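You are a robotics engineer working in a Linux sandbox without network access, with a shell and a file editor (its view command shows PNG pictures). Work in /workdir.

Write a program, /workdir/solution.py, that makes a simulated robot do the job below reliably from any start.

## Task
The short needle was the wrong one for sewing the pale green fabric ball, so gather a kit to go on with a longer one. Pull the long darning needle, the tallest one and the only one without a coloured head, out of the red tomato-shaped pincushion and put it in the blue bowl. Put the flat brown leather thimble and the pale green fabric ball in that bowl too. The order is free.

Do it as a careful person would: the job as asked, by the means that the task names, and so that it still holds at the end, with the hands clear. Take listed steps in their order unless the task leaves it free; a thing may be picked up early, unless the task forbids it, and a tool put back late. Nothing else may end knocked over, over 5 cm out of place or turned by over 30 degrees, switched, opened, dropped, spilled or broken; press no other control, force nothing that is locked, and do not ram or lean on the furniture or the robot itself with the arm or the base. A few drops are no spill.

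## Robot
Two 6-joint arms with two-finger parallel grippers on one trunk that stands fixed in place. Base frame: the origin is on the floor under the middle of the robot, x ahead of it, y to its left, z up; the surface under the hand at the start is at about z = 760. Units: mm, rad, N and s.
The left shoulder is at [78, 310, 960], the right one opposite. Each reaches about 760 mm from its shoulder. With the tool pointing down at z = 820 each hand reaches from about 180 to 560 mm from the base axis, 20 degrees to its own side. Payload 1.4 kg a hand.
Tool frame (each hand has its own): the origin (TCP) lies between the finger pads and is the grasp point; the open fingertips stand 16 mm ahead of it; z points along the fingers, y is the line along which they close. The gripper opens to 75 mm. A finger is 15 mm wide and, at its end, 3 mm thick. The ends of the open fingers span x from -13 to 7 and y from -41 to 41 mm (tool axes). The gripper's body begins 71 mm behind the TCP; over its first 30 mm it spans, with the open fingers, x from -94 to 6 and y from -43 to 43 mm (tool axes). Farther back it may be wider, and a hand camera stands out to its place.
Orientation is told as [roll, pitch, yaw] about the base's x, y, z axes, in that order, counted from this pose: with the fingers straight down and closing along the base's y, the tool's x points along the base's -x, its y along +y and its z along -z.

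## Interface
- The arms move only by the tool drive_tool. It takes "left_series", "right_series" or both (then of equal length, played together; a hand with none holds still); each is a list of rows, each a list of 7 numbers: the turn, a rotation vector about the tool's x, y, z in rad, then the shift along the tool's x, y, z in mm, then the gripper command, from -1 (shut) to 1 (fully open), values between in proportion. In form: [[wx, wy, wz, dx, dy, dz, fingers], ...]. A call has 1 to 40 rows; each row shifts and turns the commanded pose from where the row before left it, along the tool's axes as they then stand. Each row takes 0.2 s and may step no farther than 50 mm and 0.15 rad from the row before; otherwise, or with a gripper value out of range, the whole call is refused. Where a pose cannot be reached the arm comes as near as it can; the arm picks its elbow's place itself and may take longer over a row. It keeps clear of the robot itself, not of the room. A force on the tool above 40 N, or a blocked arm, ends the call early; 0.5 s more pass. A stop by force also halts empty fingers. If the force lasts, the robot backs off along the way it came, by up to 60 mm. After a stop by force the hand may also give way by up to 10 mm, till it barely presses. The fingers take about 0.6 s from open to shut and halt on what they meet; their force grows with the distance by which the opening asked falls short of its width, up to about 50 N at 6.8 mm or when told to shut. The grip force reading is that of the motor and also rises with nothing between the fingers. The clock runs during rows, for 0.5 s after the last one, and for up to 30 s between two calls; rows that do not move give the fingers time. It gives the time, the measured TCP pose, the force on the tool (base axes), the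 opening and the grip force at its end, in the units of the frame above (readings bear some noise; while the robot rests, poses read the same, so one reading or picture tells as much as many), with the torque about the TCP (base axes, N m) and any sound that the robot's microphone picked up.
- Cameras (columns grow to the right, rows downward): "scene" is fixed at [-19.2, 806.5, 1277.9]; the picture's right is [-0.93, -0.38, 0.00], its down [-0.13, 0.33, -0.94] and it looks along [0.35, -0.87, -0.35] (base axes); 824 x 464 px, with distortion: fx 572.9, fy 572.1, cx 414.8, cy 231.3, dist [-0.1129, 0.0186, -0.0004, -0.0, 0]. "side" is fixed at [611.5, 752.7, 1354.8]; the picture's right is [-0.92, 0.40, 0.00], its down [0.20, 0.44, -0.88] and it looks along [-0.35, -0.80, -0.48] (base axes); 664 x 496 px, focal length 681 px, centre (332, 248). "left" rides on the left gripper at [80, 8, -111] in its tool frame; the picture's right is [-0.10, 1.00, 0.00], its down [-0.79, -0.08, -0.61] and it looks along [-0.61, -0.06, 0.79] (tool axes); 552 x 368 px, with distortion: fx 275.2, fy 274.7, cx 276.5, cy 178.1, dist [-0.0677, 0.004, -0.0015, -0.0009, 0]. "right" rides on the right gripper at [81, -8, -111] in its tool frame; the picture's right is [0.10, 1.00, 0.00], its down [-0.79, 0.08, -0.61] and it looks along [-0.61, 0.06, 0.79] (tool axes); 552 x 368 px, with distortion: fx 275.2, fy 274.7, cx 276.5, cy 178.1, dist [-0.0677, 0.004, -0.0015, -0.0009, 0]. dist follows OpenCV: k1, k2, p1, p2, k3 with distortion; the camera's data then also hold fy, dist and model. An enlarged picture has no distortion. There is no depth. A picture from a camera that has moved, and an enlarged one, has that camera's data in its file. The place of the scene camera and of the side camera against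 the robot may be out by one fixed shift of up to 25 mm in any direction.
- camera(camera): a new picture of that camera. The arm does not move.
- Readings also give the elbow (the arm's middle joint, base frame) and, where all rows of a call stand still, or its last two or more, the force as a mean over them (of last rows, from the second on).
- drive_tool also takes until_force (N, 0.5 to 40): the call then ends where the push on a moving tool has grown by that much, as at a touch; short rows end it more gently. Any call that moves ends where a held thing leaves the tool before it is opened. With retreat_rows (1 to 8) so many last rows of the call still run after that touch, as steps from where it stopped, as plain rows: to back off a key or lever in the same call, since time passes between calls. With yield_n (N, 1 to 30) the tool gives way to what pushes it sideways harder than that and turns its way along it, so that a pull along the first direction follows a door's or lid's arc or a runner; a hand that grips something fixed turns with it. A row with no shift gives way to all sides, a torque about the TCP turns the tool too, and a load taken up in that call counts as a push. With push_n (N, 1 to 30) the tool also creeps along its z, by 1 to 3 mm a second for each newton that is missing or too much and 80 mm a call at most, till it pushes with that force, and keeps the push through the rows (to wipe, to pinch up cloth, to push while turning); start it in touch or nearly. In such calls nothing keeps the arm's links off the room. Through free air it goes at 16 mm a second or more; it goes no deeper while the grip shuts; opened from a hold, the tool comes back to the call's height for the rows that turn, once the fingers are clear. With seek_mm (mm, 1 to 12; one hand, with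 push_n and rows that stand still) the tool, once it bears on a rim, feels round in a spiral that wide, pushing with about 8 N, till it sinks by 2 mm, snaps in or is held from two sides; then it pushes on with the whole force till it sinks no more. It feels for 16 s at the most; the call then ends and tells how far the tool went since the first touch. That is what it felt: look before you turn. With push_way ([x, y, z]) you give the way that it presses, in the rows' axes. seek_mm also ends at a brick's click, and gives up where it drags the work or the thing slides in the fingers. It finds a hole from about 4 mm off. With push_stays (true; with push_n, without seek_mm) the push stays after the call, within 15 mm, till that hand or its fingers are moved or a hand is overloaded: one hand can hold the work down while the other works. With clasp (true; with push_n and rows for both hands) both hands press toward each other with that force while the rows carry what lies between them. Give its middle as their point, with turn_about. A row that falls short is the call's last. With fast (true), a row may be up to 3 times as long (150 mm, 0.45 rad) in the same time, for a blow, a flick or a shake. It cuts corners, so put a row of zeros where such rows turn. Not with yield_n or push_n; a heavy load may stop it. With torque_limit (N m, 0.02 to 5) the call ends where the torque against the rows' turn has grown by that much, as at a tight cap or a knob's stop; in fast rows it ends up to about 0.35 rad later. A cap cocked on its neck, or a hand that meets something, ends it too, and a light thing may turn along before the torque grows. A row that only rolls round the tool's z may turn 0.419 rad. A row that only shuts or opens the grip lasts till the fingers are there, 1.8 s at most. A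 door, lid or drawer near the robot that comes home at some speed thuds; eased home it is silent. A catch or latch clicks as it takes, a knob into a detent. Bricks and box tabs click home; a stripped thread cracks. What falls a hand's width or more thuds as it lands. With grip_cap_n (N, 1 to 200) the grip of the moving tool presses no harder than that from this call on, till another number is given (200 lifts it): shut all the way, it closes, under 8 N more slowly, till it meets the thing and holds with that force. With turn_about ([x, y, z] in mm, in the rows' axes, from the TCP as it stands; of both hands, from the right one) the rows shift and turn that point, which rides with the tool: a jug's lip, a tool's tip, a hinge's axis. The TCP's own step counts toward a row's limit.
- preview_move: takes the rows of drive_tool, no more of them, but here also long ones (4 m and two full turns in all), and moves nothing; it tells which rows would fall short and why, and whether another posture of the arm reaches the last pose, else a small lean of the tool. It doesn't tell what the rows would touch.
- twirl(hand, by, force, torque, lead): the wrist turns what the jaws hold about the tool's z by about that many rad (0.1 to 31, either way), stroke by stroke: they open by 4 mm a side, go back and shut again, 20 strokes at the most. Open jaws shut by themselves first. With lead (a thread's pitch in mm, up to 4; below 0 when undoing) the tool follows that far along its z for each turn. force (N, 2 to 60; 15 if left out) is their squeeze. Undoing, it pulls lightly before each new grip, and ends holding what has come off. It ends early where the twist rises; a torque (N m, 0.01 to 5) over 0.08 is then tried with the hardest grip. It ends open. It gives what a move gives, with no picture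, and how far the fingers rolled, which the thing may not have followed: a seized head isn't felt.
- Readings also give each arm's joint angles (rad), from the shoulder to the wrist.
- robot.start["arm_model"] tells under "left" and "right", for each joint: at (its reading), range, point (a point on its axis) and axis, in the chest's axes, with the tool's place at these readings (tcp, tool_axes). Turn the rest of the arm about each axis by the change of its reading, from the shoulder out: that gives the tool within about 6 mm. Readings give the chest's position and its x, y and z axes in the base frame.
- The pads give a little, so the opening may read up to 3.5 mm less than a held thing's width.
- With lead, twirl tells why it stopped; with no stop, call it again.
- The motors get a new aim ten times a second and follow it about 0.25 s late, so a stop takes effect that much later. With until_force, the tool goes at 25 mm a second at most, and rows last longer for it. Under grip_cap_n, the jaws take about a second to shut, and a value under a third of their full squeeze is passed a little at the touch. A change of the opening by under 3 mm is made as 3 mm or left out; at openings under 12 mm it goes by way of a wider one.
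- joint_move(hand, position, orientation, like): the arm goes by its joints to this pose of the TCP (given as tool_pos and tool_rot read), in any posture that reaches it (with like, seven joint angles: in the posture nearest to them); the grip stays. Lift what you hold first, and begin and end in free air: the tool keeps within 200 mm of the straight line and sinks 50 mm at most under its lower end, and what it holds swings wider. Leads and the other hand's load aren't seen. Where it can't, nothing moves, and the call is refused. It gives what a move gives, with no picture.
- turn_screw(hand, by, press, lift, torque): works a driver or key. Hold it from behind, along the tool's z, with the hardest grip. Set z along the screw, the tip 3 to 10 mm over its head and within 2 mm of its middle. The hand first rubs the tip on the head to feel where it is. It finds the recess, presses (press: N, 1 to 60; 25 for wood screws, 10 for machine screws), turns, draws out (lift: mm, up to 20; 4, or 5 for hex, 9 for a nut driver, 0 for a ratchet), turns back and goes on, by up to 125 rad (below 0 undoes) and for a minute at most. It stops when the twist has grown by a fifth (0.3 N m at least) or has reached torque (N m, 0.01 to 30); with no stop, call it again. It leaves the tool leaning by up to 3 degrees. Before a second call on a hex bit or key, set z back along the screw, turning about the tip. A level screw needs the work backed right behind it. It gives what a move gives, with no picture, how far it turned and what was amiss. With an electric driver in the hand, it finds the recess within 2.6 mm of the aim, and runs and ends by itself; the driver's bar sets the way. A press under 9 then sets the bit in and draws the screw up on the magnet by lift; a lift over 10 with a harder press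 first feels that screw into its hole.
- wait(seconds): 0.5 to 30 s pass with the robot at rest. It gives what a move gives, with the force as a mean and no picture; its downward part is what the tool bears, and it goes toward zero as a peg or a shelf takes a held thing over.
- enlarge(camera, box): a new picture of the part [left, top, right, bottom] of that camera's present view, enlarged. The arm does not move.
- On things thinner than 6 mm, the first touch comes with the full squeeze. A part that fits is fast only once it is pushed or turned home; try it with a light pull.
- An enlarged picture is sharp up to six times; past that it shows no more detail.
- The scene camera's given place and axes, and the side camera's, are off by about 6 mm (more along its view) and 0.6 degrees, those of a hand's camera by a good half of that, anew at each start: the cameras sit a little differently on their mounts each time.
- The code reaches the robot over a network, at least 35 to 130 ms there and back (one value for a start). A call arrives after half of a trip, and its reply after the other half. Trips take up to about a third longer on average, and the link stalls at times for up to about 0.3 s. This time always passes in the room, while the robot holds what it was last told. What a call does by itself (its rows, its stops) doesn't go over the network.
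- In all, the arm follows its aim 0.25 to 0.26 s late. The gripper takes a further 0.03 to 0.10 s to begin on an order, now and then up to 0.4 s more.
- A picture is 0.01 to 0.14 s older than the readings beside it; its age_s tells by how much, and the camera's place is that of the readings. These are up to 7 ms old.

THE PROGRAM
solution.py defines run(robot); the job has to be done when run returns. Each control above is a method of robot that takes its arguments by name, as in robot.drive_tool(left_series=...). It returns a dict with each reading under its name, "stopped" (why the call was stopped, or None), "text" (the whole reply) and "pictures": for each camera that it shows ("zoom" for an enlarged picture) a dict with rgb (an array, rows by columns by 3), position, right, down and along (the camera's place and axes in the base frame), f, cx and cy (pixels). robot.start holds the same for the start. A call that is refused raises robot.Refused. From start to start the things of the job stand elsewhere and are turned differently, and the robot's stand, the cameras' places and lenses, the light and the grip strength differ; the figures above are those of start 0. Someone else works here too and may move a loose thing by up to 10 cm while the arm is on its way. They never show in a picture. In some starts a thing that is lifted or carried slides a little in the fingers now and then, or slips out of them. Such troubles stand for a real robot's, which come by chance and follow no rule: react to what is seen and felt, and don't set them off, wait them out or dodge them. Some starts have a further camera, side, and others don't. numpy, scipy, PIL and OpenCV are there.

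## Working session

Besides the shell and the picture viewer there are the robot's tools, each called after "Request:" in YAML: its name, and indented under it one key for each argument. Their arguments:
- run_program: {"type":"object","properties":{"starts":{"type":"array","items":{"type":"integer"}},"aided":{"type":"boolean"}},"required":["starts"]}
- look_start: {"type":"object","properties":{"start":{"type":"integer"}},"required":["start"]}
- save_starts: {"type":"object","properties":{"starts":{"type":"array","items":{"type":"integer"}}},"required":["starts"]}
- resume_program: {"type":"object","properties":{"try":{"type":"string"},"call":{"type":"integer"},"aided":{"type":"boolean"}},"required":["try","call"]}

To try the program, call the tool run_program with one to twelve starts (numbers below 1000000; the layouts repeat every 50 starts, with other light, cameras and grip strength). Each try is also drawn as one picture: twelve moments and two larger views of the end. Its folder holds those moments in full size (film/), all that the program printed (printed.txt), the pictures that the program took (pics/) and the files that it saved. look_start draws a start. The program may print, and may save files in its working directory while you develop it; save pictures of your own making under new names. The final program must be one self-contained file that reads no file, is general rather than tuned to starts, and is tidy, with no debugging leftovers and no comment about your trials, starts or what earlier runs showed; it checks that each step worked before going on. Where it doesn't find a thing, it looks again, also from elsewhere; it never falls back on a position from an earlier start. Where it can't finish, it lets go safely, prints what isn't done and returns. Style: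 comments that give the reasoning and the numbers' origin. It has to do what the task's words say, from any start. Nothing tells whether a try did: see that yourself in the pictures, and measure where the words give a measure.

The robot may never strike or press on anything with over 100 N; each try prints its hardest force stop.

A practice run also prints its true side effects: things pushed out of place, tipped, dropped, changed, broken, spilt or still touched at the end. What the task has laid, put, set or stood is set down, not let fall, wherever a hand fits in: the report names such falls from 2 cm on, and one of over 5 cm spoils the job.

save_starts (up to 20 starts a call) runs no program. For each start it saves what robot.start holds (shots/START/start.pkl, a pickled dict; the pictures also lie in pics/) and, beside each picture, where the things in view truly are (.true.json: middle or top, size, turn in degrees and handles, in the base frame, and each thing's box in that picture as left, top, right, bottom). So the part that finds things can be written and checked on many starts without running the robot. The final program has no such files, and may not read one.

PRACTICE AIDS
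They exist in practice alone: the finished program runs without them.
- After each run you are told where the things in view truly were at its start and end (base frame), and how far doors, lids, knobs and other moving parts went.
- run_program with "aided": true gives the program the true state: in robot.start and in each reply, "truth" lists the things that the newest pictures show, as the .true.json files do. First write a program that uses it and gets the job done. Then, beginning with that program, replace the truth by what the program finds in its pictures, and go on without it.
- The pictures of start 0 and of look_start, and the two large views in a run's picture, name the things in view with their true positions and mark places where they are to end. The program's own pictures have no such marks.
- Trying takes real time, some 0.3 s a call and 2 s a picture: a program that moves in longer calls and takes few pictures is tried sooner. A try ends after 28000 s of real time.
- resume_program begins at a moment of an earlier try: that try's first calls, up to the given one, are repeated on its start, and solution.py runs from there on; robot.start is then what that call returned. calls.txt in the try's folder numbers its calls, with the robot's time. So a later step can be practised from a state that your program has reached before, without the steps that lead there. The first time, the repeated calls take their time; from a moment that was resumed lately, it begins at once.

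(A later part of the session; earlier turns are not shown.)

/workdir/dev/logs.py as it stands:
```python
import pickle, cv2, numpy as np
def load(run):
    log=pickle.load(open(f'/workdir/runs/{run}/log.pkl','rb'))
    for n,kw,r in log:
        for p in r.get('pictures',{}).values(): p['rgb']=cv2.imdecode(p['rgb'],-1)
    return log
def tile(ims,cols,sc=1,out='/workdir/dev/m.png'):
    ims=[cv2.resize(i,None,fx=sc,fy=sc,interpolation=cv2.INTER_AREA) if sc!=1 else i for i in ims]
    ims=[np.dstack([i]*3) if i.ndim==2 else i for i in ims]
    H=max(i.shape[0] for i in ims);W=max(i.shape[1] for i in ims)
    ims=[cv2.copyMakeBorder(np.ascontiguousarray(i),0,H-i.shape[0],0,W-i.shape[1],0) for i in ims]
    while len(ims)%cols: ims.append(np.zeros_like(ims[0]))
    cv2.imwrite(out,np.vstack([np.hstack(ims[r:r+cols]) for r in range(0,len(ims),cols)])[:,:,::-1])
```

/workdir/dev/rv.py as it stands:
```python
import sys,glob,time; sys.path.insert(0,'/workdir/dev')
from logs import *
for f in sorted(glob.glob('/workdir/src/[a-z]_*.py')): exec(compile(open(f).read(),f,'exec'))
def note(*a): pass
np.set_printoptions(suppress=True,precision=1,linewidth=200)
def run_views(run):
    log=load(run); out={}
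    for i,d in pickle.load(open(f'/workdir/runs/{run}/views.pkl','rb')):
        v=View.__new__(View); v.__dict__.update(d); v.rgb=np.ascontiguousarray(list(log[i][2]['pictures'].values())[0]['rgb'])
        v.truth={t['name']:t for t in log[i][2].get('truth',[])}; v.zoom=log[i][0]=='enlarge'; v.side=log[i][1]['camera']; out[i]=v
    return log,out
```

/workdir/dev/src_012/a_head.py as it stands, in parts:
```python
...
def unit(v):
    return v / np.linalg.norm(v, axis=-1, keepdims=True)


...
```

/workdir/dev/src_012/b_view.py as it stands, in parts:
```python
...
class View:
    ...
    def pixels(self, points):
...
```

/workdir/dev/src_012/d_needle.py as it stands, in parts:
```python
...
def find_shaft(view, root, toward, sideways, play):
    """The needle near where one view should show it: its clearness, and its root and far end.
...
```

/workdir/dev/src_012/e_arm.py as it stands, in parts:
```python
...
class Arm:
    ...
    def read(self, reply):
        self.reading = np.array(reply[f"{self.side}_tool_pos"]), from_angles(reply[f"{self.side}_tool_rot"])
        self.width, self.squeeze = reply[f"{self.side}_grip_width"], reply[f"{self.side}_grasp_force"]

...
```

```bash
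cd /workdir && ls runs | tail -30; cat runs/018_start16/notes.txt | cut -c1-200 | head -60; cat dev/t_depth.py; cat dev/notes.sh; cat dev/calls.py
```

```text
010_start4
010_start5
011_start12
011_start2
011_start4
011_start5
011_start7
011_start8
012_start10
012_start11
012_start13
012_start9
013_start10
014_start10
015_start10
016_start10
017_start10
018_start14
018_start15
018_start16
018_start17
018_start18
018_start19
018_start20
018_start21
018_start22
018_start23
018_start24
018_start25
019_start25
[10] skew left True [-5.2 -2.7 -0. ] 8.43
[10] offset [ 1.  -1.2  4.5]
[11] survey ball (([ 388.7 -116.7  775.5] 1.10))
[11] survey pincushion (([521.3 167.1 782. ] 1.16))
[11] survey thimble (([ 378.1 -187.1  766. ] 0.94))
[11] survey bowl (([448.  16. 803.] 0.93) ([783. 275. 803.] 0.14) ([562.  18. 803.] 0.10))
[14] sight pincushion (([520.2 156.1 782. ] 1.14 0.00 True))
[23] skew left True [-4.2 -3.5 -1.3] 4.34
[23] needle [535.3 183.9 837. ] [0.2 0.3 0.9]
[27] shaft 0.90 [ 4.4 -4.7  2.2] tilt 44.57 2.93
[30] at needle [0.8 0.4 0.5]
[31] squeeze 45.50 45.00
[34] in hand 0.11
[34] TROUBLE needle the needle is not in the fingers
[37] sight pincushion (([519.2 157.  782. ] 1.16 0.00 True))
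[46] skew left True [-4.  -3.5 -1.6] 3.07
[46] needle [537.1 182.7 837. ] [0.2 0.3 0.9]
[50] shaft 0.94 [ 3.9 -4.2  2. ] tilt 43.74 4.14
[52] at needle [-0.7  0.4 -0.4]
[53] squeeze 40.30 45.00
[56] in hand 0.10
[56] TROUBLE needle the needle is not in the fingers
[59] sight pincushion (([518.7 157.1 782. ] 1.15 0.00 True))
[68] skew left True [-3.9 -3.4 -1.6] 2.79
[68] needle [538.6 181.9 837. ] [0.2 0.2 0.9]
[72] shaft 0.92 [ 4.4 -4.7  2.2] tilt 43.10 4.93
[74] at needle [0.1 0.6 0.2]
[75] squeeze 45.60 45.00
[78] in hand 0.09
[78] TROUBLE needle the needle is not in the fingers
[81] sight pincushion (([519.  156.9 782. ] 1.15 0.00 True))
[90] skew left True [-4.  -3.4 -1.8] 2.90
[90] needle [540.6 180.  836. ] [0.3 0.2 0.9]
[94] shaft 0.92 [ 3.9 -4.   2. ] tilt 42.37 -7.25
[99] at needle [2.1 0.7 0.7]
[100] squeeze 42.40 45.00
[103] in hand 0.13
[103] TROUBLE needle the needle is not in the fingers
[106] sight pincushion (([519.7 157.8 782. ] 1.15 0.00 True))
[115] skew left True [-3.8 -3.5 -1.7] 3.18
[115] needle [540.4 180.1 837. ] [0.3 0.2 0.9]
[119] shaft 0.87 [ 5.2 -3.3  2.8] tilt 43.53 -6.20
[124] at needle [1.1 0.4 0.6]
[125] squeeze 42.80 45.00
[128] in hand 0.14
[128] TROUBLE needle the needle is not in the fingers
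[131] sight pincushion (([519.  156.9 782. ] 1.15 0.00 True))
[140] skew left True [-3.8 -3.3 -1.9] 3.80
[140] needle [540.7 180.  837.5] [0.3 0.2 0.9]
[144] shaft 0.92 [ 3.5 -4.2  1.7] tilt 42.92 6.19
[147] at needle [ 0.7 -0.2  0.6]
[148] squeeze 45.60 45.00
[151] in hand 0.07
[151] TROUBLE needle the needle is not in the fingers
[161] skew right True [-0.6 -0.9  1.3] 0.57
[161] offset [7.  2.1 0.7]
[162] survey ball (([ 380.2 -132.1  775.5] 0.81))
[162] survey pincushion (([519.  144.1 782. ] 0.62))
[162] survey thimble (([ 369.  -205.1  766. ] 0.93))
[162] survey bowl (([443.  -3. 803.] 0.93) ([563. -53. 803.] 0.09) ([ 634. -437.  803.] 0.08))
from rv import *
import re
for run in sorted(sum((glob.glob('runs/'+g) for g in sys.argv[1:]),[])):
    N=open(run+'/notes.txt').read()
    m=re.search(r'\[(\d+)\] pulled',N)
    if not m: continue
    log,V=run_views(run[5:]); i=int(m.group(1)); v=V[i]
    up=np.array([0.191,0.284,0.94]); d=-up@v.tool; d[1]=0; d=unit(d)
    hold=GRIPS['needle'].hold; top=hold-NEEDLE_OVERLAP*d
    W=lambda q: v.tcp+v.tool@q
    c,end=find_shaft(v,W(top+20*d),W(top+45*d),v.tool[:,1],3)
    s=np.linalg.norm(end-W(top)); D=np.linalg.norm(W(top+30*d)-v.eye)
    sh=re.findall(r'shaft \S+ (\[.*?\])',N)[-1]; sq=re.findall(r'squeeze (\S+) (\S+)',N)[-1]
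    print(run[5:],'angle %.0f len %.1f depth err %.1f'%(np.degrees(np.arctan2(d[0],d[2])),s,D*(60/s-1)),sh,sq, re.findall(r'offset (.*)',N)[0])
#!/bin/bash
# notes.sh pattern runs...
p="$1"; shift
for r in "$@"; do echo "== $r"; grep -E "$p" /workdir/runs/$r/notes.txt | sed -E 's/stopped in row ([0-9]+) \((left|right) hand\): the force on the tool changed.*as the tool got/TOUCH\1/; s/stopped in row ([0-9]+) \((left|right) hand\): the force on the tool changed[a-z ]*/TOUCH\1/' | grep -v '!! TOUCH' | cut -c1-190; done
import sys,pickle,numpy as np
log=pickle.load(open(f'/workdir/runs/{sys.argv[1]}/log.pkl','rb'))
for i in range(int(sys.argv[2]),min(len(log),int(sys.argv[3])+1)):
    n,k,r=log[i]
    if n=='drive_tool':
        s='left' if 'left_series' in k else 'right'; rows=np.array(k[s+'_series'])
        print(i,s[0],r['t'],len(rows),'sum',rows[:,3:6].sum(0).round(1),'pos',r[s+'_tool_pos'],'F',r[s+'_force'],'w',r[s+'_grip_width'],r[s+'_grasp_force'],(r['stopped'] or '')[:70])
    else: print(i,n)
```

```bash
cd /workdir && cat runs/018_start20/notes.txt | cut -c1-200 | head -70; cat dev/rv.py dev/pics.py dev/zooms.py
```

```text
[10] skew left True [ 3.5  1.6 -3.8] 0.77
[10] offset [-3.2 -1.4  1.3]
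[11] survey ball (([ 373.1 -143.   775.5] 1.14))
[11] survey pincushion (([519.7 139.  782. ] 1.17))
[11] survey thimble (([ 432.5 -241.6  766. ] 0.96) ([595.7 455.1 766. ] 0.11) ([400.5  90.4 766. ] 0.10))
[11] survey bowl (([362.  22. 803.] 0.87) ([559. -13. 803.] 0.08))
[14] sight pincushion (([521.3 147.9 782. ] 1.12 0.00 True))
[23] skew left True [ 2.8  1.8 -2.1] 3.38
[23] needle [547.8 170.8 844.5] [0.2 0.3 0.9]
[27] shaft 0.93 [-3.8  4.1 -1.9] tilt 43.69 14.44
[29] at needle [ 1.1 -0.1  0.1]
[30] squeeze 44.60 34.80
[33] in hand 0.89
[33] pulled [6.9 4.8 3.4] 44.50 True
[37] sight bowl (([364.  24. 803.] 0.96 0.00 True))
[37] set down needle [15.2 14.7 -8.7] axes z [-0.  -0.2 -1. ] x [-0.8 -0.6  0.2]
[41] bowl shows 124 1.00
[42] down needle [ 2.1 -0.8  6.2] middle z 786.23 0.00 45.30
[47] sight bowl (([366.  18. 803.] 0.85 0.00 True))
[49] lying needle 0.86 [368.6  17.5 767.5] 53.39 6
[59] skew right True [-3.5  0.3  2.1] 6.18
[59] offset [-2.6  4.5  2.7]
[60] survey ball (([ 398.5 -120.6  775.5] 1.16))
[60] survey pincushion (([533.  188.3 782. ] 0.95))
[60] survey thimble (([ 468.8 -224.1  766. ] 0.90) ([ 386.2 -101.7  766. ] 0.29))
[60] survey bowl (([383.  52. 803.] 0.82) ([610. -39. 803.] 0.11) ([613.  -3. 803.] 0.09))
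[63] sight thimble (([ 459.3 -229.1  766. ] 0.85 233.17 True))
[67] sight thimble (([ 452.3 -225.   766. ] 0.78 233.40 True))
[71] touch thimble [ 1.4  0.4 12.4]
[71] TROUBLE thimble the fingers did not get down beside the thimble
[75] sight thimble (([ 457.3 -228.5  766. ] 0.79 235.54 True))
[79] sight thimble (([ 452.2 -225.1  766. ] 0.67 232.63 True))
[83] touch thimble [ 0.8 -0.5 12.6]
[83] TROUBLE thimble the fingers did not get down beside the thimble
[87] sight thimble (([ 457.8 -228.8  766. ] 0.80 235.14 True))
[91] sight thimble (([ 452.  -224.8  766. ] 0.75 233.32 True))
[95] touch thimble [ 0.  -0.2 12.5]
[95] TROUBLE thimble the fingers did not get down beside the thimble
[99] sight thimble (([ 457.4 -228.2  766. ] 0.84 235.25 True))
[103] sight thimble (([ 452.9 -225.2  766. ] 0.72 231.63 True))
[107] touch thimble [ 0.3 -1.  12.1]
[107] TROUBLE thimble the fingers did not get down beside the thimble
[111] sight thimble (([ 457.7 -227.8  766. ] 0.82 235.44 True))
[115] sight thimble (([ 453.1 -225.3  766. ] 0.63 232.25 True))
[119] touch thimble [-0.   0.4 12.3]
[119] TROUBLE thimble the fingers did not get down beside the thimble
[123] sight thimble (([ 457.5 -228.5  766. ] 0.82 234.47 True))
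[127] sight thimble (([ 452.7 -225.2  766. ] 0.76 233.39 True))
[131] touch thimble [-0.1  0.  12.1]
[131] TROUBLE thimble the fingers did not get down beside the thimble
[135] sight ball (([ 390.4 -118.6  775.5] 0.82 0.00 True))
[139] sight ball (([ 389.4 -116.5  775.5] 0.39 0.00 True))
[143] touch ball [ 1.   0.1 12.9]
[143] TROUBLE ball the fingers did not get down beside the ball
[147] sight ball (([ 389.9 -120.2  775.5] 0.92 0.00 True))
[151] sight ball (([ 390.8 -117.7  775.5] 0.45 0.00 True))
[155] touch ball [ 1.2  1.3 13.5]
[155] TROUBLE ball the fingers did not get down beside the ball
[159] sight ball (([ 389.8 -119.9  775.5] 0.86 0.00 True))
[163] sight ball (([ 390.9 -117.9  775.5] 0.52 0.00 True))
[170] touch ball [ 1.1  0.7 13.8]
[170] TROUBLE ball the fingers did not get down beside the ball
[174] sight ball (([ 390.2 -120.   775.5] 0.69 0.00 True))
[178] sight ball (([ 390.4 -117.2  775.5] 0.49 0.00 True))
[182] touch ball [-0.3 -0.4 13.4]
[182] TROUBLE ball the fingers did not get down beside the ball
[186] sight ball (([ 389.5 -120.3  775.5] 0.83 0.00 True))
[190] sight ball (([ 391.  -118.1  775.5] 0.43 0.00 True))
[194] touch ball [-0.2  0.7 13.5]
[194] TROUBLE ball the fingers did not get down beside the ball
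import sys,glob,time; sys.path.insert(0,'/workdir/dev')
from logs import *
for f in sorted(glob.glob('/workdir/src/[a-z]_*.py')): exec(compile(open(f).read(),f,'exec'))
def note(*a): pass
np.set_printoptions(suppress=True,precision=1,linewidth=200)
def run_views(run):
    log=load(run); out={}
    for i,d in pickle.load(open(f'/workdir/runs/{run}/views.pkl','rb')):
        v=View.__new__(View); v.__dict__.update(d); v.rgb=np.ascontiguousarray(list(log[i][2]['pictures'].values())[0]['rgb'])
        v.truth={t['name']:t for t in log[i][2].get('truth',[])}; v.zoom=log[i][0]=='enlarge'; v.side=log[i][1]['camera']; out[i]=v
    return log,out
import sys; sys.path.insert(0,'dev')
from logs import *
# pics.py cols scale run:i,j,k run:all ...
ims=[]
for a in sys.argv[3:]:
    run,w=a.split(':'); log=load(run)
    want=None if w=='all' else range(*map(int,w.split('-'))) if '-' in w else [int(x) for x in w.split(',')]
    for i,(n,k,r) in enumerate(log):
        if i and r['pictures'] and (want is None or i in want):
            im=np.ascontiguousarray(list(r['pictures'].values())[0]['rgb']); cv2.putText(im,run.split('start')[1]+':'+str(i),(5,360),0,0.9,(255,255,0),2); ims.append(im)
tile(ims,int(sys.argv[1]),float(sys.argv[2]))
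import cv2,glob,numpy as np,sys
run,n,cols=sys.argv[1],int(sys.argv[2]),int(sys.argv[3]); w=int(sys.argv[4]) if len(sys.argv)>4 else 552
f=sorted(glob.glob(f'/workdir/runs/{run}/pics/*zoom*.png'))[-n:]
ims=[(255*(cv2.resize(cv2.imread(x),(w,w*2//3))/255)**0.65).astype(np.uint8) for x in f]
while len(ims)%cols: ims.append(ims[0]*0)
cv2.imwrite('/workdir/dev/m.png',np.vstack([np.hstack(ims[i:i+cols]) for i in range(0,len(ims),cols)]))
```

```bash
cd /workdir && tail -45 solution.py; python3 dev/calls.py 018_start25 28 48; cat runs/018_start25/notes.txt | head -24 | cut -c1-170; python3 dev/calls.py 012_start9 28 48;  cat runs/012_start9/notes.txt | head -20 | cut -c1-170
```

```text
import numpy as np
def run(robot):
    def show(tag, box=(200,70,380,190)):
        c = robot.enlarge(camera='left', box=list(box)); t = [t for t in c.get('truth', []) if 'darning' in t['name']]
        print(tag, c.get('left_tool_pos'), t and (t[0]['centre'], t[0]['yaw']))
    def go(row, g, n=4, **k): return robot.drive_tool(left_series=[[*[x / n for x in row], 2*g/75-1]]*n, **k)
    show('held', (225,100,325,167))
    go([0]*6, 14); show('open', (225,100,325,167))
    go([0,0,0,0,0,-25], 14); go([0]*6, 60); show('wide', (330,100,430,167))
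28 l 42.9 6 sum [21.5  6.  11.6] pos [540.9, 174.2, 849.2] F [-1.1, 0.3, 2.6] w 17.8 0.2 
29 l 44.2 3 sum [7.4 1.  3.7] pos [538.2, 172.9, 840.5] F [0.2, -0.1, 2.0] w 17.8 0.0 
30 l 45.2 2 sum [-0.7 -1.1 -0.3] pos [538.1, 172.0, 840.7] F [-0.6, 0.3, 1.0] w 17.8 0.0 
31 l 46.9 4 sum [0. 0. 0.] pos [538.1, 172.0, 840.5] F [-1.3, 1.2, 1.2] w 0.0 49.6 
32 l 51.0 17 sum [-69.8  -4.  -38.9] pos [549.3, 193.5, 901.7] F [0.7, -1.0, -2.7] w 0.0 49.6 
33 wait
34 enlarge
35 l 56.6 13 sum [168.3 -19.2 -46. ] pos [409.4, 84.1, 903.8] F [-2.6, 2.4, -0.9] w 0.0 49.5 
36 l 58.1 4 sum [-7.8  8.5 44.4] pos [411.5, 82.7, 862.0] F [-1.1, 2.5, 1.5] w 0.0 49.6 
37 wait
38 camera
39 l 61.4 6 sum [-7.3  6.7 33.4] pos [412.8, 82.5, 827.4] F [-0.3, 0.9, 1.3] w 0.0 48.9 
40 l 63.2 6 sum [-1.2  6.  23.7] pos [410.7, 82.6, 802.9] F [1.8, 1.2, 0.8] w 0.0 49.4 
41 wait
42 camera
43 l 66.0 4 sum [-0.7  2.  10.5] pos [410.7, 81.5, 795.9] F [-0.2, 1.3, 3.1] w 0.0 49.6 
44 l 67.6 4 sum [0. 0. 0.] pos [411.3, 80.9, 795.7] F [-0.8, 0.6, 2.4] w 14.0 0.0 
45 l 70.3 10 sum [  9.5 -16.4 -77.7] pos [407.3, 83.4, 859.4] F [1.1, -0.6, -2.2] w 14.0 0.0 
46 l 74.4 17 sum [ 26.   -6.  -20.6] pos [381.8, 78.0, 883.9] F [4.3, -1.9, 0.7] w 74.9 0.0 
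47 wait
48 camera
[10] skew left True [ 2.6  1.5 -2. ] 0.58
[10] offset [-1.8 -0.2 -1.4]
[11] survey ball (([ 376.5 -141.8  775.5] 1.15))
[11] survey pincushion (([518.9 140.5 782. ] 1.18))
[11] survey thimble (([412.  -83.8 766. ] 0.96) ([591.8 464.1 766. ] 0.09))
[11] survey bowl (([393.  67. 803.] 0.92) ([563. -15. 803.] 0.10) ([780. 238. 803.] 0.09))
[14] sight pincushion (([521.5 148.1 782. ] 1.12 0.00 True))
[23] skew left True [ 2.2  1.8 -1. ] 3.49
[23] needle [545.6 172.3 845.5] [0.2 0.3 0.9]
[27] shaft 1.00 [-2.4  2.9 -1.2] tilt 44.53 14.35
[30] at needle [ 1.   0.2 -0.1]
[31] squeeze 49.60 41.00
[34] in hand 0.96
[34] pulled [4.4 3.4 2.8] 50.20 True
[38] sight bowl (([394.  68. 803.] 0.98 0.00 True))
[38] set down needle [15.5 13.9 -8.4] axes z [-0.  -0.2 -1. ] x [-0.8 -0.6  0.2]
[42] bowl shows 125 1.00
[43] down needle [ 1.2 -0.4  4.8] middle z 784.65 0.00 49.60
[48] sight bowl (([398.  62. 803.] 0.94 0.00 True))
[50] TROUBLE needle it does not show in the bowl
[53] sight bowl (([398.  64. 803.] 0.95 0.00 True))
[55] TROUBLE needle the needle has fallen, and is too thin to be pinched off the table
[58] sight bowl (([398.  64. 803.] 0.95 0.00 True))
[60] TROUBLE needle the needle has fallen, and is too thin to be pinched off the table
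28 l 39.8 6 sum [21.6  2.4 11. ] pos [538.7, 226.6, 847.6] F [2.5, -1.3, 1.9] w 18.0 0.0 
29 l 41.0 3 sum [ 7.  -1.   4.6] pos [538.1, 223.7, 840.1] F [-0.1, 0.9, 3.0] w 18.0 0.1 
30 l 42.5 4 sum [0. 0. 0.] pos [538.2, 224.1, 839.1] F [-0.2, 1.0, 2.4] w 0.0 52.9 
31 l 46.5 17 sum [-70.7   2.5 -37.4] pos [549.8, 245.1, 898.6] F [0.2, -0.8, -2.7] w 0.0 52.7 
32 wait
33 enlarge
34 l 55.1 28 sum [ 298.5 -283.2   11.9] pos [434.5, -159.4, 903.2] F [3.0, -2.8, 1.6] w 0.0 51.9 
35 l 56.5 4 sum [-6.  23.1 40.8] pos [435.3, -161.3, 861.1] F [-0.3, 0.6, 2.2] w 0.0 52.9 
36 l 58.5 7 sum [-5.7 22.  38.8] pos [434.7, -161.0, 815.8] F [0.3, -0.4, 1.9] w 0.0 52.1 
37 l 60.3 6 sum [-1.5 15.4 22.7] pos [432.9, -160.2, 789.1] F [-0.4, 0.0, 2.2] w 0.0 52.9 
38 l 61.6 4 sum [-0.6  6.2  9.9] pos [434.6, -163.2, 780.5] F [-2.2, 1.8, 3.0] w 0.0 52.5 
39 l 63.2 4 sum [0. 0. 0.] pos [437.4, -166.5, 784.1] F [-0.2, 0.7, 3.1] w 14.0 0.1 
40 l 65.9 10 sum [  7.8 -43.6 -71.5] pos [430.3, -157.1, 838.0] F [-4.9, 4.1, -2.0] w 14.0 0.1 
41 l 66.9 2 sum [  2.   -7.  -19.5] pos [429.2, -156.1, 860.3] F [2.4, -0.2, -1.7] w 14.0 0.0 
42 l 72.7 26 sum [ -16.   512.  -259.5] pos [269.1, 397.5, 983.0] F [0.0, -0.5, -2.5] w 74.8 0.0 
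43 r 75.4 11 sum [-48.1 226.7  -5.1] pos [296.8, -171.0, 1000.4] F [0.9, -0.5, -0.6] w 75.0 0.1 
44 wait
45 camera
46 r 78.1 5 sum [-70.9   5.8  51. ] pos [378.4, -148.6, 973.2] F [2.1, 2.1, 2.6] w 75.0 0.0 
47 wait
48 camera
[10] skew left True [-1.1  1.5  2.3] 1.09
[10] offset [ 5.8 -2.5 -4.9]
[11] survey ball (([384.8 -86.5 775.5] 1.13))
[11] survey pincushion (([522.  197.4 782. ] 1.18))
[11] survey thimble (([448.5 -84.5 766. ] 0.98) ([382.3 -65.6 766. ] 0.12))
[11] survey bowl (([370.  58. 803.] 0.95) ([779. 293. 803.] 0.12) ([569.  43. 803.] 0.11))
[14] sight pincushion (([520.8 200.4 782. ] 1.13 0.00 True))
[23] skew left True [-2.   1.9  1.8] 3.09
[23] needle [544.2 225.7 843.5] [0.2 0.3 0.9]
[27] shaft 0.95 [-1.8  0.6 -1. ] tilt 44.61 9.33
[29] at needle [-0.3 -0.2 -0.2]
[30] squeeze 52.90 45.30
[33] in hand 0.96
[33] pulled [5.1 3.5 3.6] 53.00 True
[38] down needle [ 2.7 -2.9  4.1] middle z 772.22 0.00 52.50
[40] TROUBLE needle dev: laid aside
[49] sound (thud, thud)
[51] skew right True [ 1.8 -0.6 -2.2] 4.53
[51] offset [ 3.2 -1.3 -1. ]
[52] survey ball (([383.1 -84.3 775.5] 1.12))
```

```bash
cd /workdir && ls runs/019_start25/pics; python3 dev/zooms.py 019_start25 3 3 640; for r in runs/01[018]_*; do echo -n "$(basename $r) "; grep -h squeeze $r/notes.txt | head -1; done
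```

```text
054_zoom.json
054_zoom.png
056_zoom.json
056_zoom.png
060_zoom.json
060_zoom.png
010_start12 [30] squeeze 42.80 38.70
010_start2 [30] squeeze 44.80 40.40
010_start4 [33] squeeze 47.90 42.00
010_start5 [30] squeeze 46.10 40.90
011_start12 [30] squeeze 42.40 38.30
011_start2 [33] squeeze 44.10 40.40
011_start4 [30] squeeze 50.60 41.80
011_start5 [33] squeeze 48.70 40.90
011_start7 [30] squeeze 47.60 45.90
011_start8 [30] squeeze 54.60 43.20
018_start14 [33] squeeze 49.80 37.20
018_start15 [30] squeeze 47.50 43.80
018_start16 [31] squeeze 45.50 45.00
018_start17 [31] squeeze 45.20 41.20
018_start18 [33] squeeze 53.20 42.10
018_start19 [33] squeeze 46.90 36.20
018_start20 [30] squeeze 44.60 34.80
018_start21 [30] squeeze 46.50 39.60
018_start22 [30] squeeze 52.70 42.10
018_start23 [30] squeeze 52.60 39.50
018_start24 [30] squeeze 44.20 38.70
018_start25 [31] squeeze 49.60 41.00
```

View /workdir/dev/m.png

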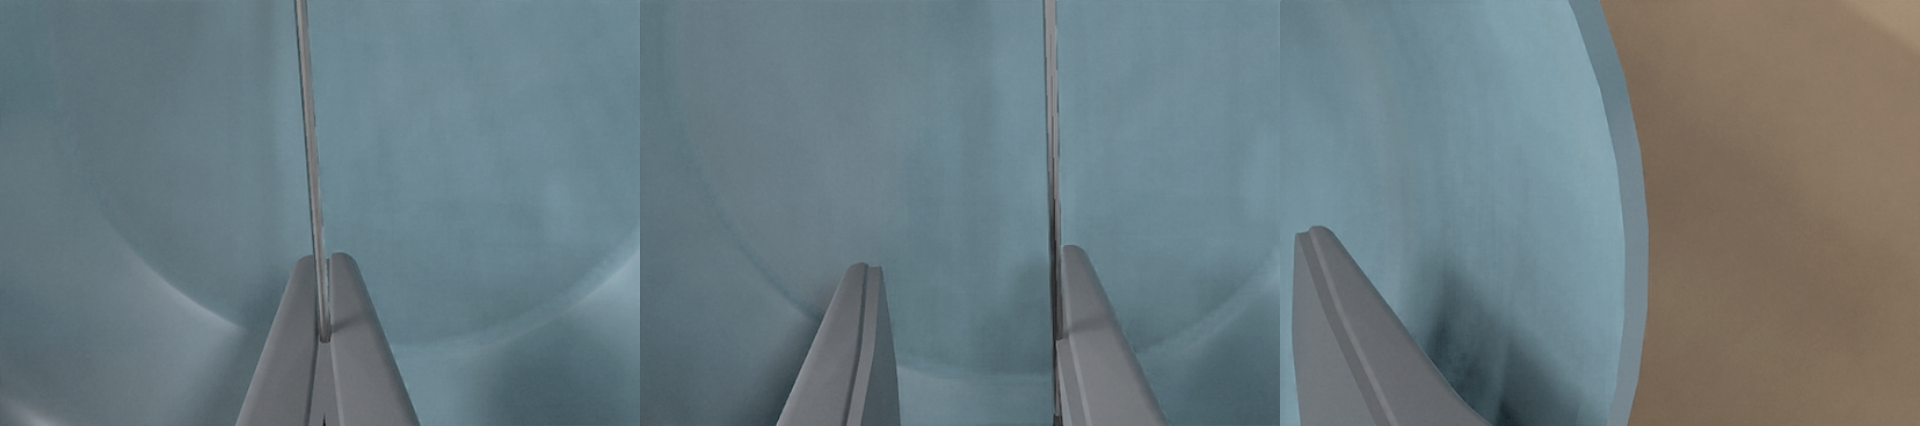

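```bash
cd /workdir && cat > solution.py <<'EOF'
import numpy as np
def run(robot):
    def show(tag, box=(225,100,325,167)):
        c = robot.enlarge(camera='left', box=list(box)); t = [t for t in c.get('truth', []) if 'darning' in t['name']]
        print(tag, c.get('left_tool_pos'), c.get('left_grip_width'), c.get('left_grasp_force'), t and {k: t[0][k] for k in t[0] if k not in ('name', 'box', 'boxes')})
    def go(row, g, n=4, **k):
        r = robot.drive_tool(left_series=[[*[x / n for x in row], 2*g/75-1]]*n, **k); print('   ', r['left_grip_width'], r['left_grasp_force'], r['stopped']); return r
    show('stuck'); robot.wait(seconds=4); show('waited')
    go([0]*6, 0, grip_cap_n=5); show('shut5'); go([0]*6, 14); show('open')
    go([0]*6, 0, grip_cap_n=200); show('shut200'); go([0]*6, 14); show('open')
EOF
```

```text
(no output)
```

Request:
resume_program:
  try: "018_start25"
  call: 44
  aided: true

```text
start 25: the program ran to its end; ended at 80 s after 11 calls; force stops 0; side effects: scrap bowl is still touched; picture: runs/020_start25/film.png
truly, at the start (base frame, mm): scrap bowl middle [393.0, 75.0, 782.0], turned 71.0 degrees; leather thimble middle [416.0, -75.0, 766.0], turned -173.0 degrees; fabric ball middle [380.0, -130.0, 775.0], turned -90.0 degrees; finished fabric bead middle [605.0, 451.0, 777.0], turned -90.0 degrees; finished fabric bead middle [605.0, 479.0, 777.0], turned -90.0 degrees; pincushion middle [520.0, 150.0, 782.0], turned 90.0 degrees; pot of finished beads middle [630.0, 465.0, 790.0], turned 10.0 degrees; finished fabric bead middle [630.0, 465.0, 777.0], turned -90.0 degrees; finished fabric bead middle [630.0, 436.0, 777.0], turned -90.0 degrees; finished fabric bead middle [630.0, 493.0, 777.0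], turned -90.0 degrees
truly, at the end (base frame, mm): long darning needle middle [397.0, 79.0, 768.0], turned -140.0 degrees; scrap bowl middle [400.0, 76.0, 783.0], turned 82.0 degrees; leather thimble middle [416.0, -75.0, 766.0], turned -173.0 degrees; fabric ball middle [380.0, -130.0, 775.0], turned -90.0 degrees; pincushion middle [516.0, 155.0, 782.0], turned 93.0 degrees; stray fabric scrap middle [684.0, -9.0, 766.0], its own corners [[678.0, 5.0, 766.0], [677.0, -17.0, 766.0], [689.0, -18.0, 766.0], [690.0, -7.0, 766.0]], 100% lying open; frosted craft mat middle [735.0, 100.0, 765.0], turned -90.0 degrees; stray fabric scrap middle [760.0, 76.0, 766.0], its own corners [[749.0, 81.0, 766.0], [746.0, 75.0, 766.0], [778.0, 70.0, 766.0], [767.0, 79.0, 766.0]], 100% lying open; fabric scrap middle [730.0, -76.0, 766.0], its own corners [[727.0, -71.0, 766.0], [725.0, -81.0, 766.0], [732.0, -84.0, 766.0], [735.0, -70.0, 767.0]], 100% lying open; fabric scrap middle [748.0, -58.0, 766.0], its own corners [[743.0, -57.0, 766.0], [743.0, -63.0, 766.0], [753.0, -62.0, 766.0], [752.0, -52.0, 766.0]], 100% lying open; fabric scrap middle [745.0, -74.0, 766.0], its own corners [[736.0, -69.0, 767.0], [734.0, -78.0, 766.0], [753.0, -79.0, 766.0], [759.0, -70.0, 766.0]], 100% lying open; fabric scrap middle [749.0, -66.0, 766.0], its own corners [[740.0, -61.0, 766.0], [737.0, -71.0, 766.0], [760.0, -72.0, 766.0], [760.0, -61.0, 766.0]], 100% lying open; fabric scrap middle [762.0, -52.0, 766.0], its own corners [[759.0, -39.0, 766.0], [758.0, -62.0, 766.0], [762.0, -62.0, 766.0], [770.0, -44.0, 767.0]], 100% lying open; fabric scrap middle [769.0, -37.0, 766.0], its own corners [[766.0, -30.0, 766.0], [762.0, -41.0, 766.0], [770.0, -44.0, 766.0], [777.0, -33.0, 766.0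]], 100% lying open; stray fabric scrap middle [783.0, 9.0, 766.0], its own corners [[777.0, 10.0, 766.0], [782.0, 4.0, 766.0], [789.0, 7.0, 767.0], [785.0, 17.0, 766.0]], 100% lying open; fabric scrap middle [774.0, -43.0, 766.0], its own corners [[776.0, -35.0, 766.0], [768.0, -48.0, 766.0], [773.0, -50.0, 766.0], [780.0, -38.0, 766.0]], 100% lying open
stuck None None None {'centre': [388.0, 78.0, 791.0], 'size': [60.0, 1.0, 1.0], 'yaw': -147.0, 'tilt': 30, 'foot_top_z': [790.0, 792.0]}
waited None None None {'centre': [388.0, 78.0, 791.0], 'size': [60.0, 1.0, 1.0], 'yaw': -147.0, 'tilt': 31, 'foot_top_z': [790.0, 792.0]}
    0.0 21.8 None
shut5 None None None {'centre': [391.0, 72.0, 793.0], 'size': [60.0, 1.0, 1.0], 'yaw': -146.0, 'tilt': 35, 'foot_top_z': [788.0, 797.0]}
    14.0 0.1 None
open None None None {'centre': [396.0, 78.0, 769.0], 'size': [60.0, 1.0, 1.0], 'yaw': -141.0, 'tilt': 165, 'foot_top_z': [767.0, 772.0]}
    0.0 43.4 None
shut200 None None None {'centre': [395.0, 80.0, 767.0], 'size': [60.0, 1.0, 1.0], 'yaw': -144.0, 'tilt': 168, 'foot_top_z': [767.0, 768.0]}
    14.0 0.0 None
open None None None {'centre': [397.0, 79.0, 768.0], 'size': [60.0, 1.0, 1.0], 'yaw': -140.0, 'tilt': 162, 'foot_top_z': [767.0, 770.0]}
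```

```bash
cd /workdir && cat > dev/t_depth.py <<'EOF'
from rv import *
import re
for run in sorted(sum((glob.glob('runs/'+g) for g in sys.argv[1:]),[])):
    N=open(run+'/notes.txt').read()
    m=re.search(r'\[(\d+)\] pulled',N)
    if not m: continue
    log,V=run_views(run[5:]); i=int(m.group(1)); v=V[i]
    up=np.array([0.191,0.284,0.94]); d=-up@v.tool; d[1]=0; d=unit(d)
    hold=GRIPS['needle'].hold; top=hold-NEEDLE_OVERLAP*d
    W=lambda q: v.tcp+v.tool@q
    c,end=find_shaft(v,W(top+20*d),W(top+45*d),v.tool[:,1],3)
    s=np.linalg.norm(end-W(top)); D=np.linalg.norm(W(top+30*d)-v.eye)
    N=N[:m.start()]
    sh=re.findall(r'shaft \S+ (\[.*?\])',N)[-1]; nd=re.findall(r'\] needle (\[.*?\])',N)
    print(run[5:],'angle %.0f len %.1f depth err %5.1f'%(np.degrees(np.arctan2(d[0],d[2])),s,D*(60/s-1)),sh,nd[-2:], re.findall(r'skew left \S+ (.*)',N)[-1])
EOF
python3 dev/t_depth.py '011*' '012*' '018*'
```

```text
011_start12 angle 59 len 63.0 depth err  -6.7 [-4.3  4.2 -2.2] ['[597.5 171.8 844.5]'] [2.5 3.4 0.7] -0.03
011_start2 angle 62 len 54.5 depth err  14.4 [ 2.3 -2.6  1.2] ['[585.9 230.9 839.5]'] [ 1.5 -2.8  0.1] 3.96
011_start4 angle 61 len 60.0 depth err  -0.0 [ 0.4 -0.1  0.2] ['[590.3 178.7 840.5]'] [ 0.8 -1.3  1.1] 3.22
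011_start5 angle 63 len 60.5 depth err  -1.2 [-1.9  6.2 -0.7] ['[596.8 171.4 845.5]'] [ 1.4  2.9 -0.6] 3.88
011_start7 angle 58 len 60.0 depth err  -0.0 [0.6 2.4 0.5] ['[544.7 124.7 842. ]'] [-3.7  2.   5.7] 2.57
011_start8 angle 59 len 60.5 depth err  -1.2 [0.8 0.2 0.5] ['[491.5 226.9 842.5]'] [ 0.2 -0.3  1.5] 3.28
012_start10 angle 58 len 57.5 depth err   6.4 [-0.7 -1.  -0.6] ['[588.3 178.5 837.5]'] [ 1.9 -2.9 -0.4] 5.19
012_start11 angle 56 len 55.0 depth err  13.3 [-1.8  1.1 -1. ] ['[595.4 124.9 842. ]'] [ 2.7 -0.3 -0.4] 3.11
012_start13 angle 62 len 59.5 depth err   1.2 [-2.7  1.  -1.5] ['[540.7 176.  840.5]'] [-1.3 -0.4  0. ] 3.76
012_start9 angle 59 len 61.5 depth err  -3.7 [-1.8  0.6 -1. ] ['[544.2 225.7 843.5]'] [-2.   1.9  1.8] 3.09
018_start14 angle 58 len 56.5 depth err   8.7 [-3.2  2.  -1.7] ['[545.1 122.5 842.5]'] [ 2.   0.4 -1. ] 2.72
018_start15 angle 56 len 62.5 depth err  -5.6 [-2.7  0.5 -1.5] ['[594.7 123.2 843.5]'] [1.1 1.5 0.2] 1.85
018_start17 angle 59 len 55.5 depth err  11.3 [-1.3  0.4 -0.7] ['[542.1 175.7 841. ]'] [ 2.4 -0.5 -1.7] 2.00
018_start18 angle 59 len 60.0 depth err  -0.0 [-0.9  0.7 -0.5] ['[493.5 226.  843. ]'] [0.  0.3 0.5] 2.89
018_start19 angle 60 len 58.5 depth err   3.7 [-0.9  0.5 -0.5] ['[542.7 175.8 841. ]'] [-2.6 -0.7  2.1] 4.26
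018_start20 angle 59 len 60.0 depth err   0.0 [-3.8  4.1 -1.9] ['[547.8 170.8 844.5]'] [ 2.8  1.8 -2.1] 3.38
018_start21 angle 59 len 59.0 depth err   2.4 [ 1.9 -1.7  1. ] ['[541.2 131.  839.5]'] [-2.4 -1.9  0.8] 2.73
018_start22 angle 59 len 61.0 depth err  -2.3 [1.6 1.2 1. ] ['[593.  177.8 843.5]'] [-1.2 -0.4  2.6] 4.29
018_start23 angle 58 len 57.5 depth err   6.2 [ 1.4 -0.7  0.7] ['[539.3 228.6 841. ]'] [ 1.6 -1.5 -0.7] 3.85
018_start24 angle 57 len 60.5 depth err  -1.2 [-0.6  2.  -0.2] ['[492.9 123.9 843. ]'] [ 2.9 -0.2 -0.1] 2.09
018_start25 angle 60 len 58.5 depth err   3.7 [-2.4  2.9 -1.2] ['[545.6 172.3 845.5]'] [ 2.2  1.8 -1. ] 3.49
```

```bash
cd /workdir && python3 dev/pics.py 3 1.0 018_start16:17,20,23,27,34 018_start25:27
```

```text
(no output)
```

View /workdir/dev/m.png

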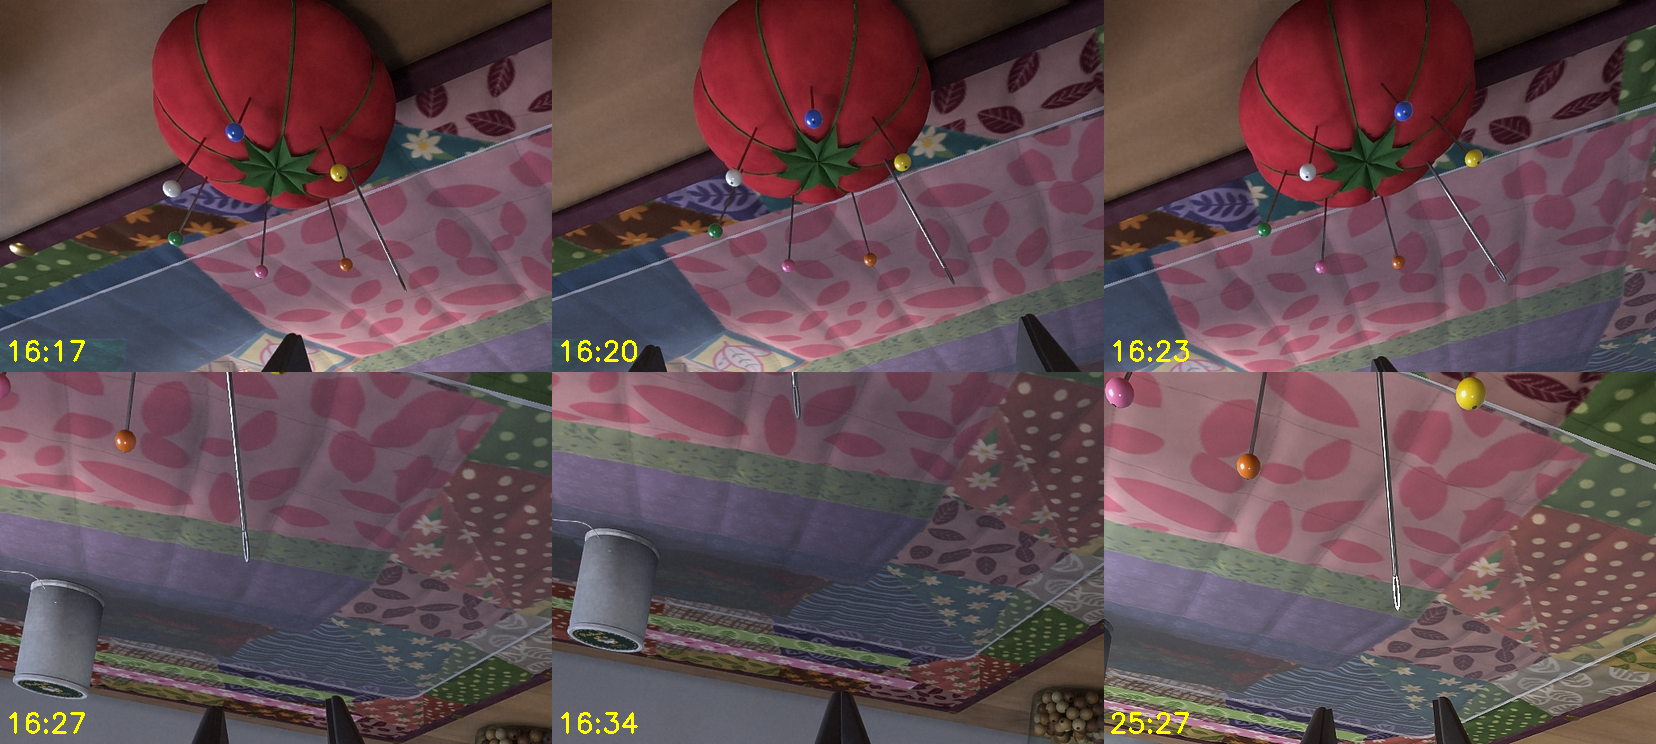

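```bash
cd /workdir && cat > dev/t_cross.py <<'EOF'
from rv import *
import re
ims=[]
for run in sorted(sum((glob.glob('runs/'+g) for g in sys.argv[1:]),[])):
    N=open(run+'/notes.txt').read()
    m=re.search(r'\[(\d+)\] pulled',N)
    if not m: continue
    log,V=run_views(run[5:]); i=int(m.group(1)); v=V[i]
    # rectify the plane x=5.5 of the tool: y across, z up
    ys,zs=np.meshgrid(np.arange(-6,6,0.1),np.arange(22,-10,-0.1))
    P=v.tcp+np.stack([0*ys+5.5,ys,zs],-1)@v.tool.T
    px=v.pixels(P).astype(np.float32)
    im=cv2.remap(v.rgb,px[...,0],px[...,1],cv2.INTER_CUBIC); im=(255*(im/255)**0.55).astype(np.uint8)
    for z in (15,10,5,0,-5): cv2.line(im,(0,int((22-z)*10)),(12,int((22-z)*10)),(255,255,0)); cv2.putText(im,str(z),(12,int((22-z)*10)+4),0,0.35,(255,255,0))
    cv2.putText(im,run.split('start')[1],(80,15),0,0.6,(255,255,0),2); ims.append(im)
n=min(len(ims),12)
while len(ims)%n: ims.append(ims[0]*0)
cv2.imwrite('dev/m.png',np.vstack([np.hstack(ims[i:i+n]) for i in range(0,len(ims),n)])[...,::-1])
EOF
python3 dev/t_cross.py '011*' '012*' '018*'
```

```text
(no output)
```

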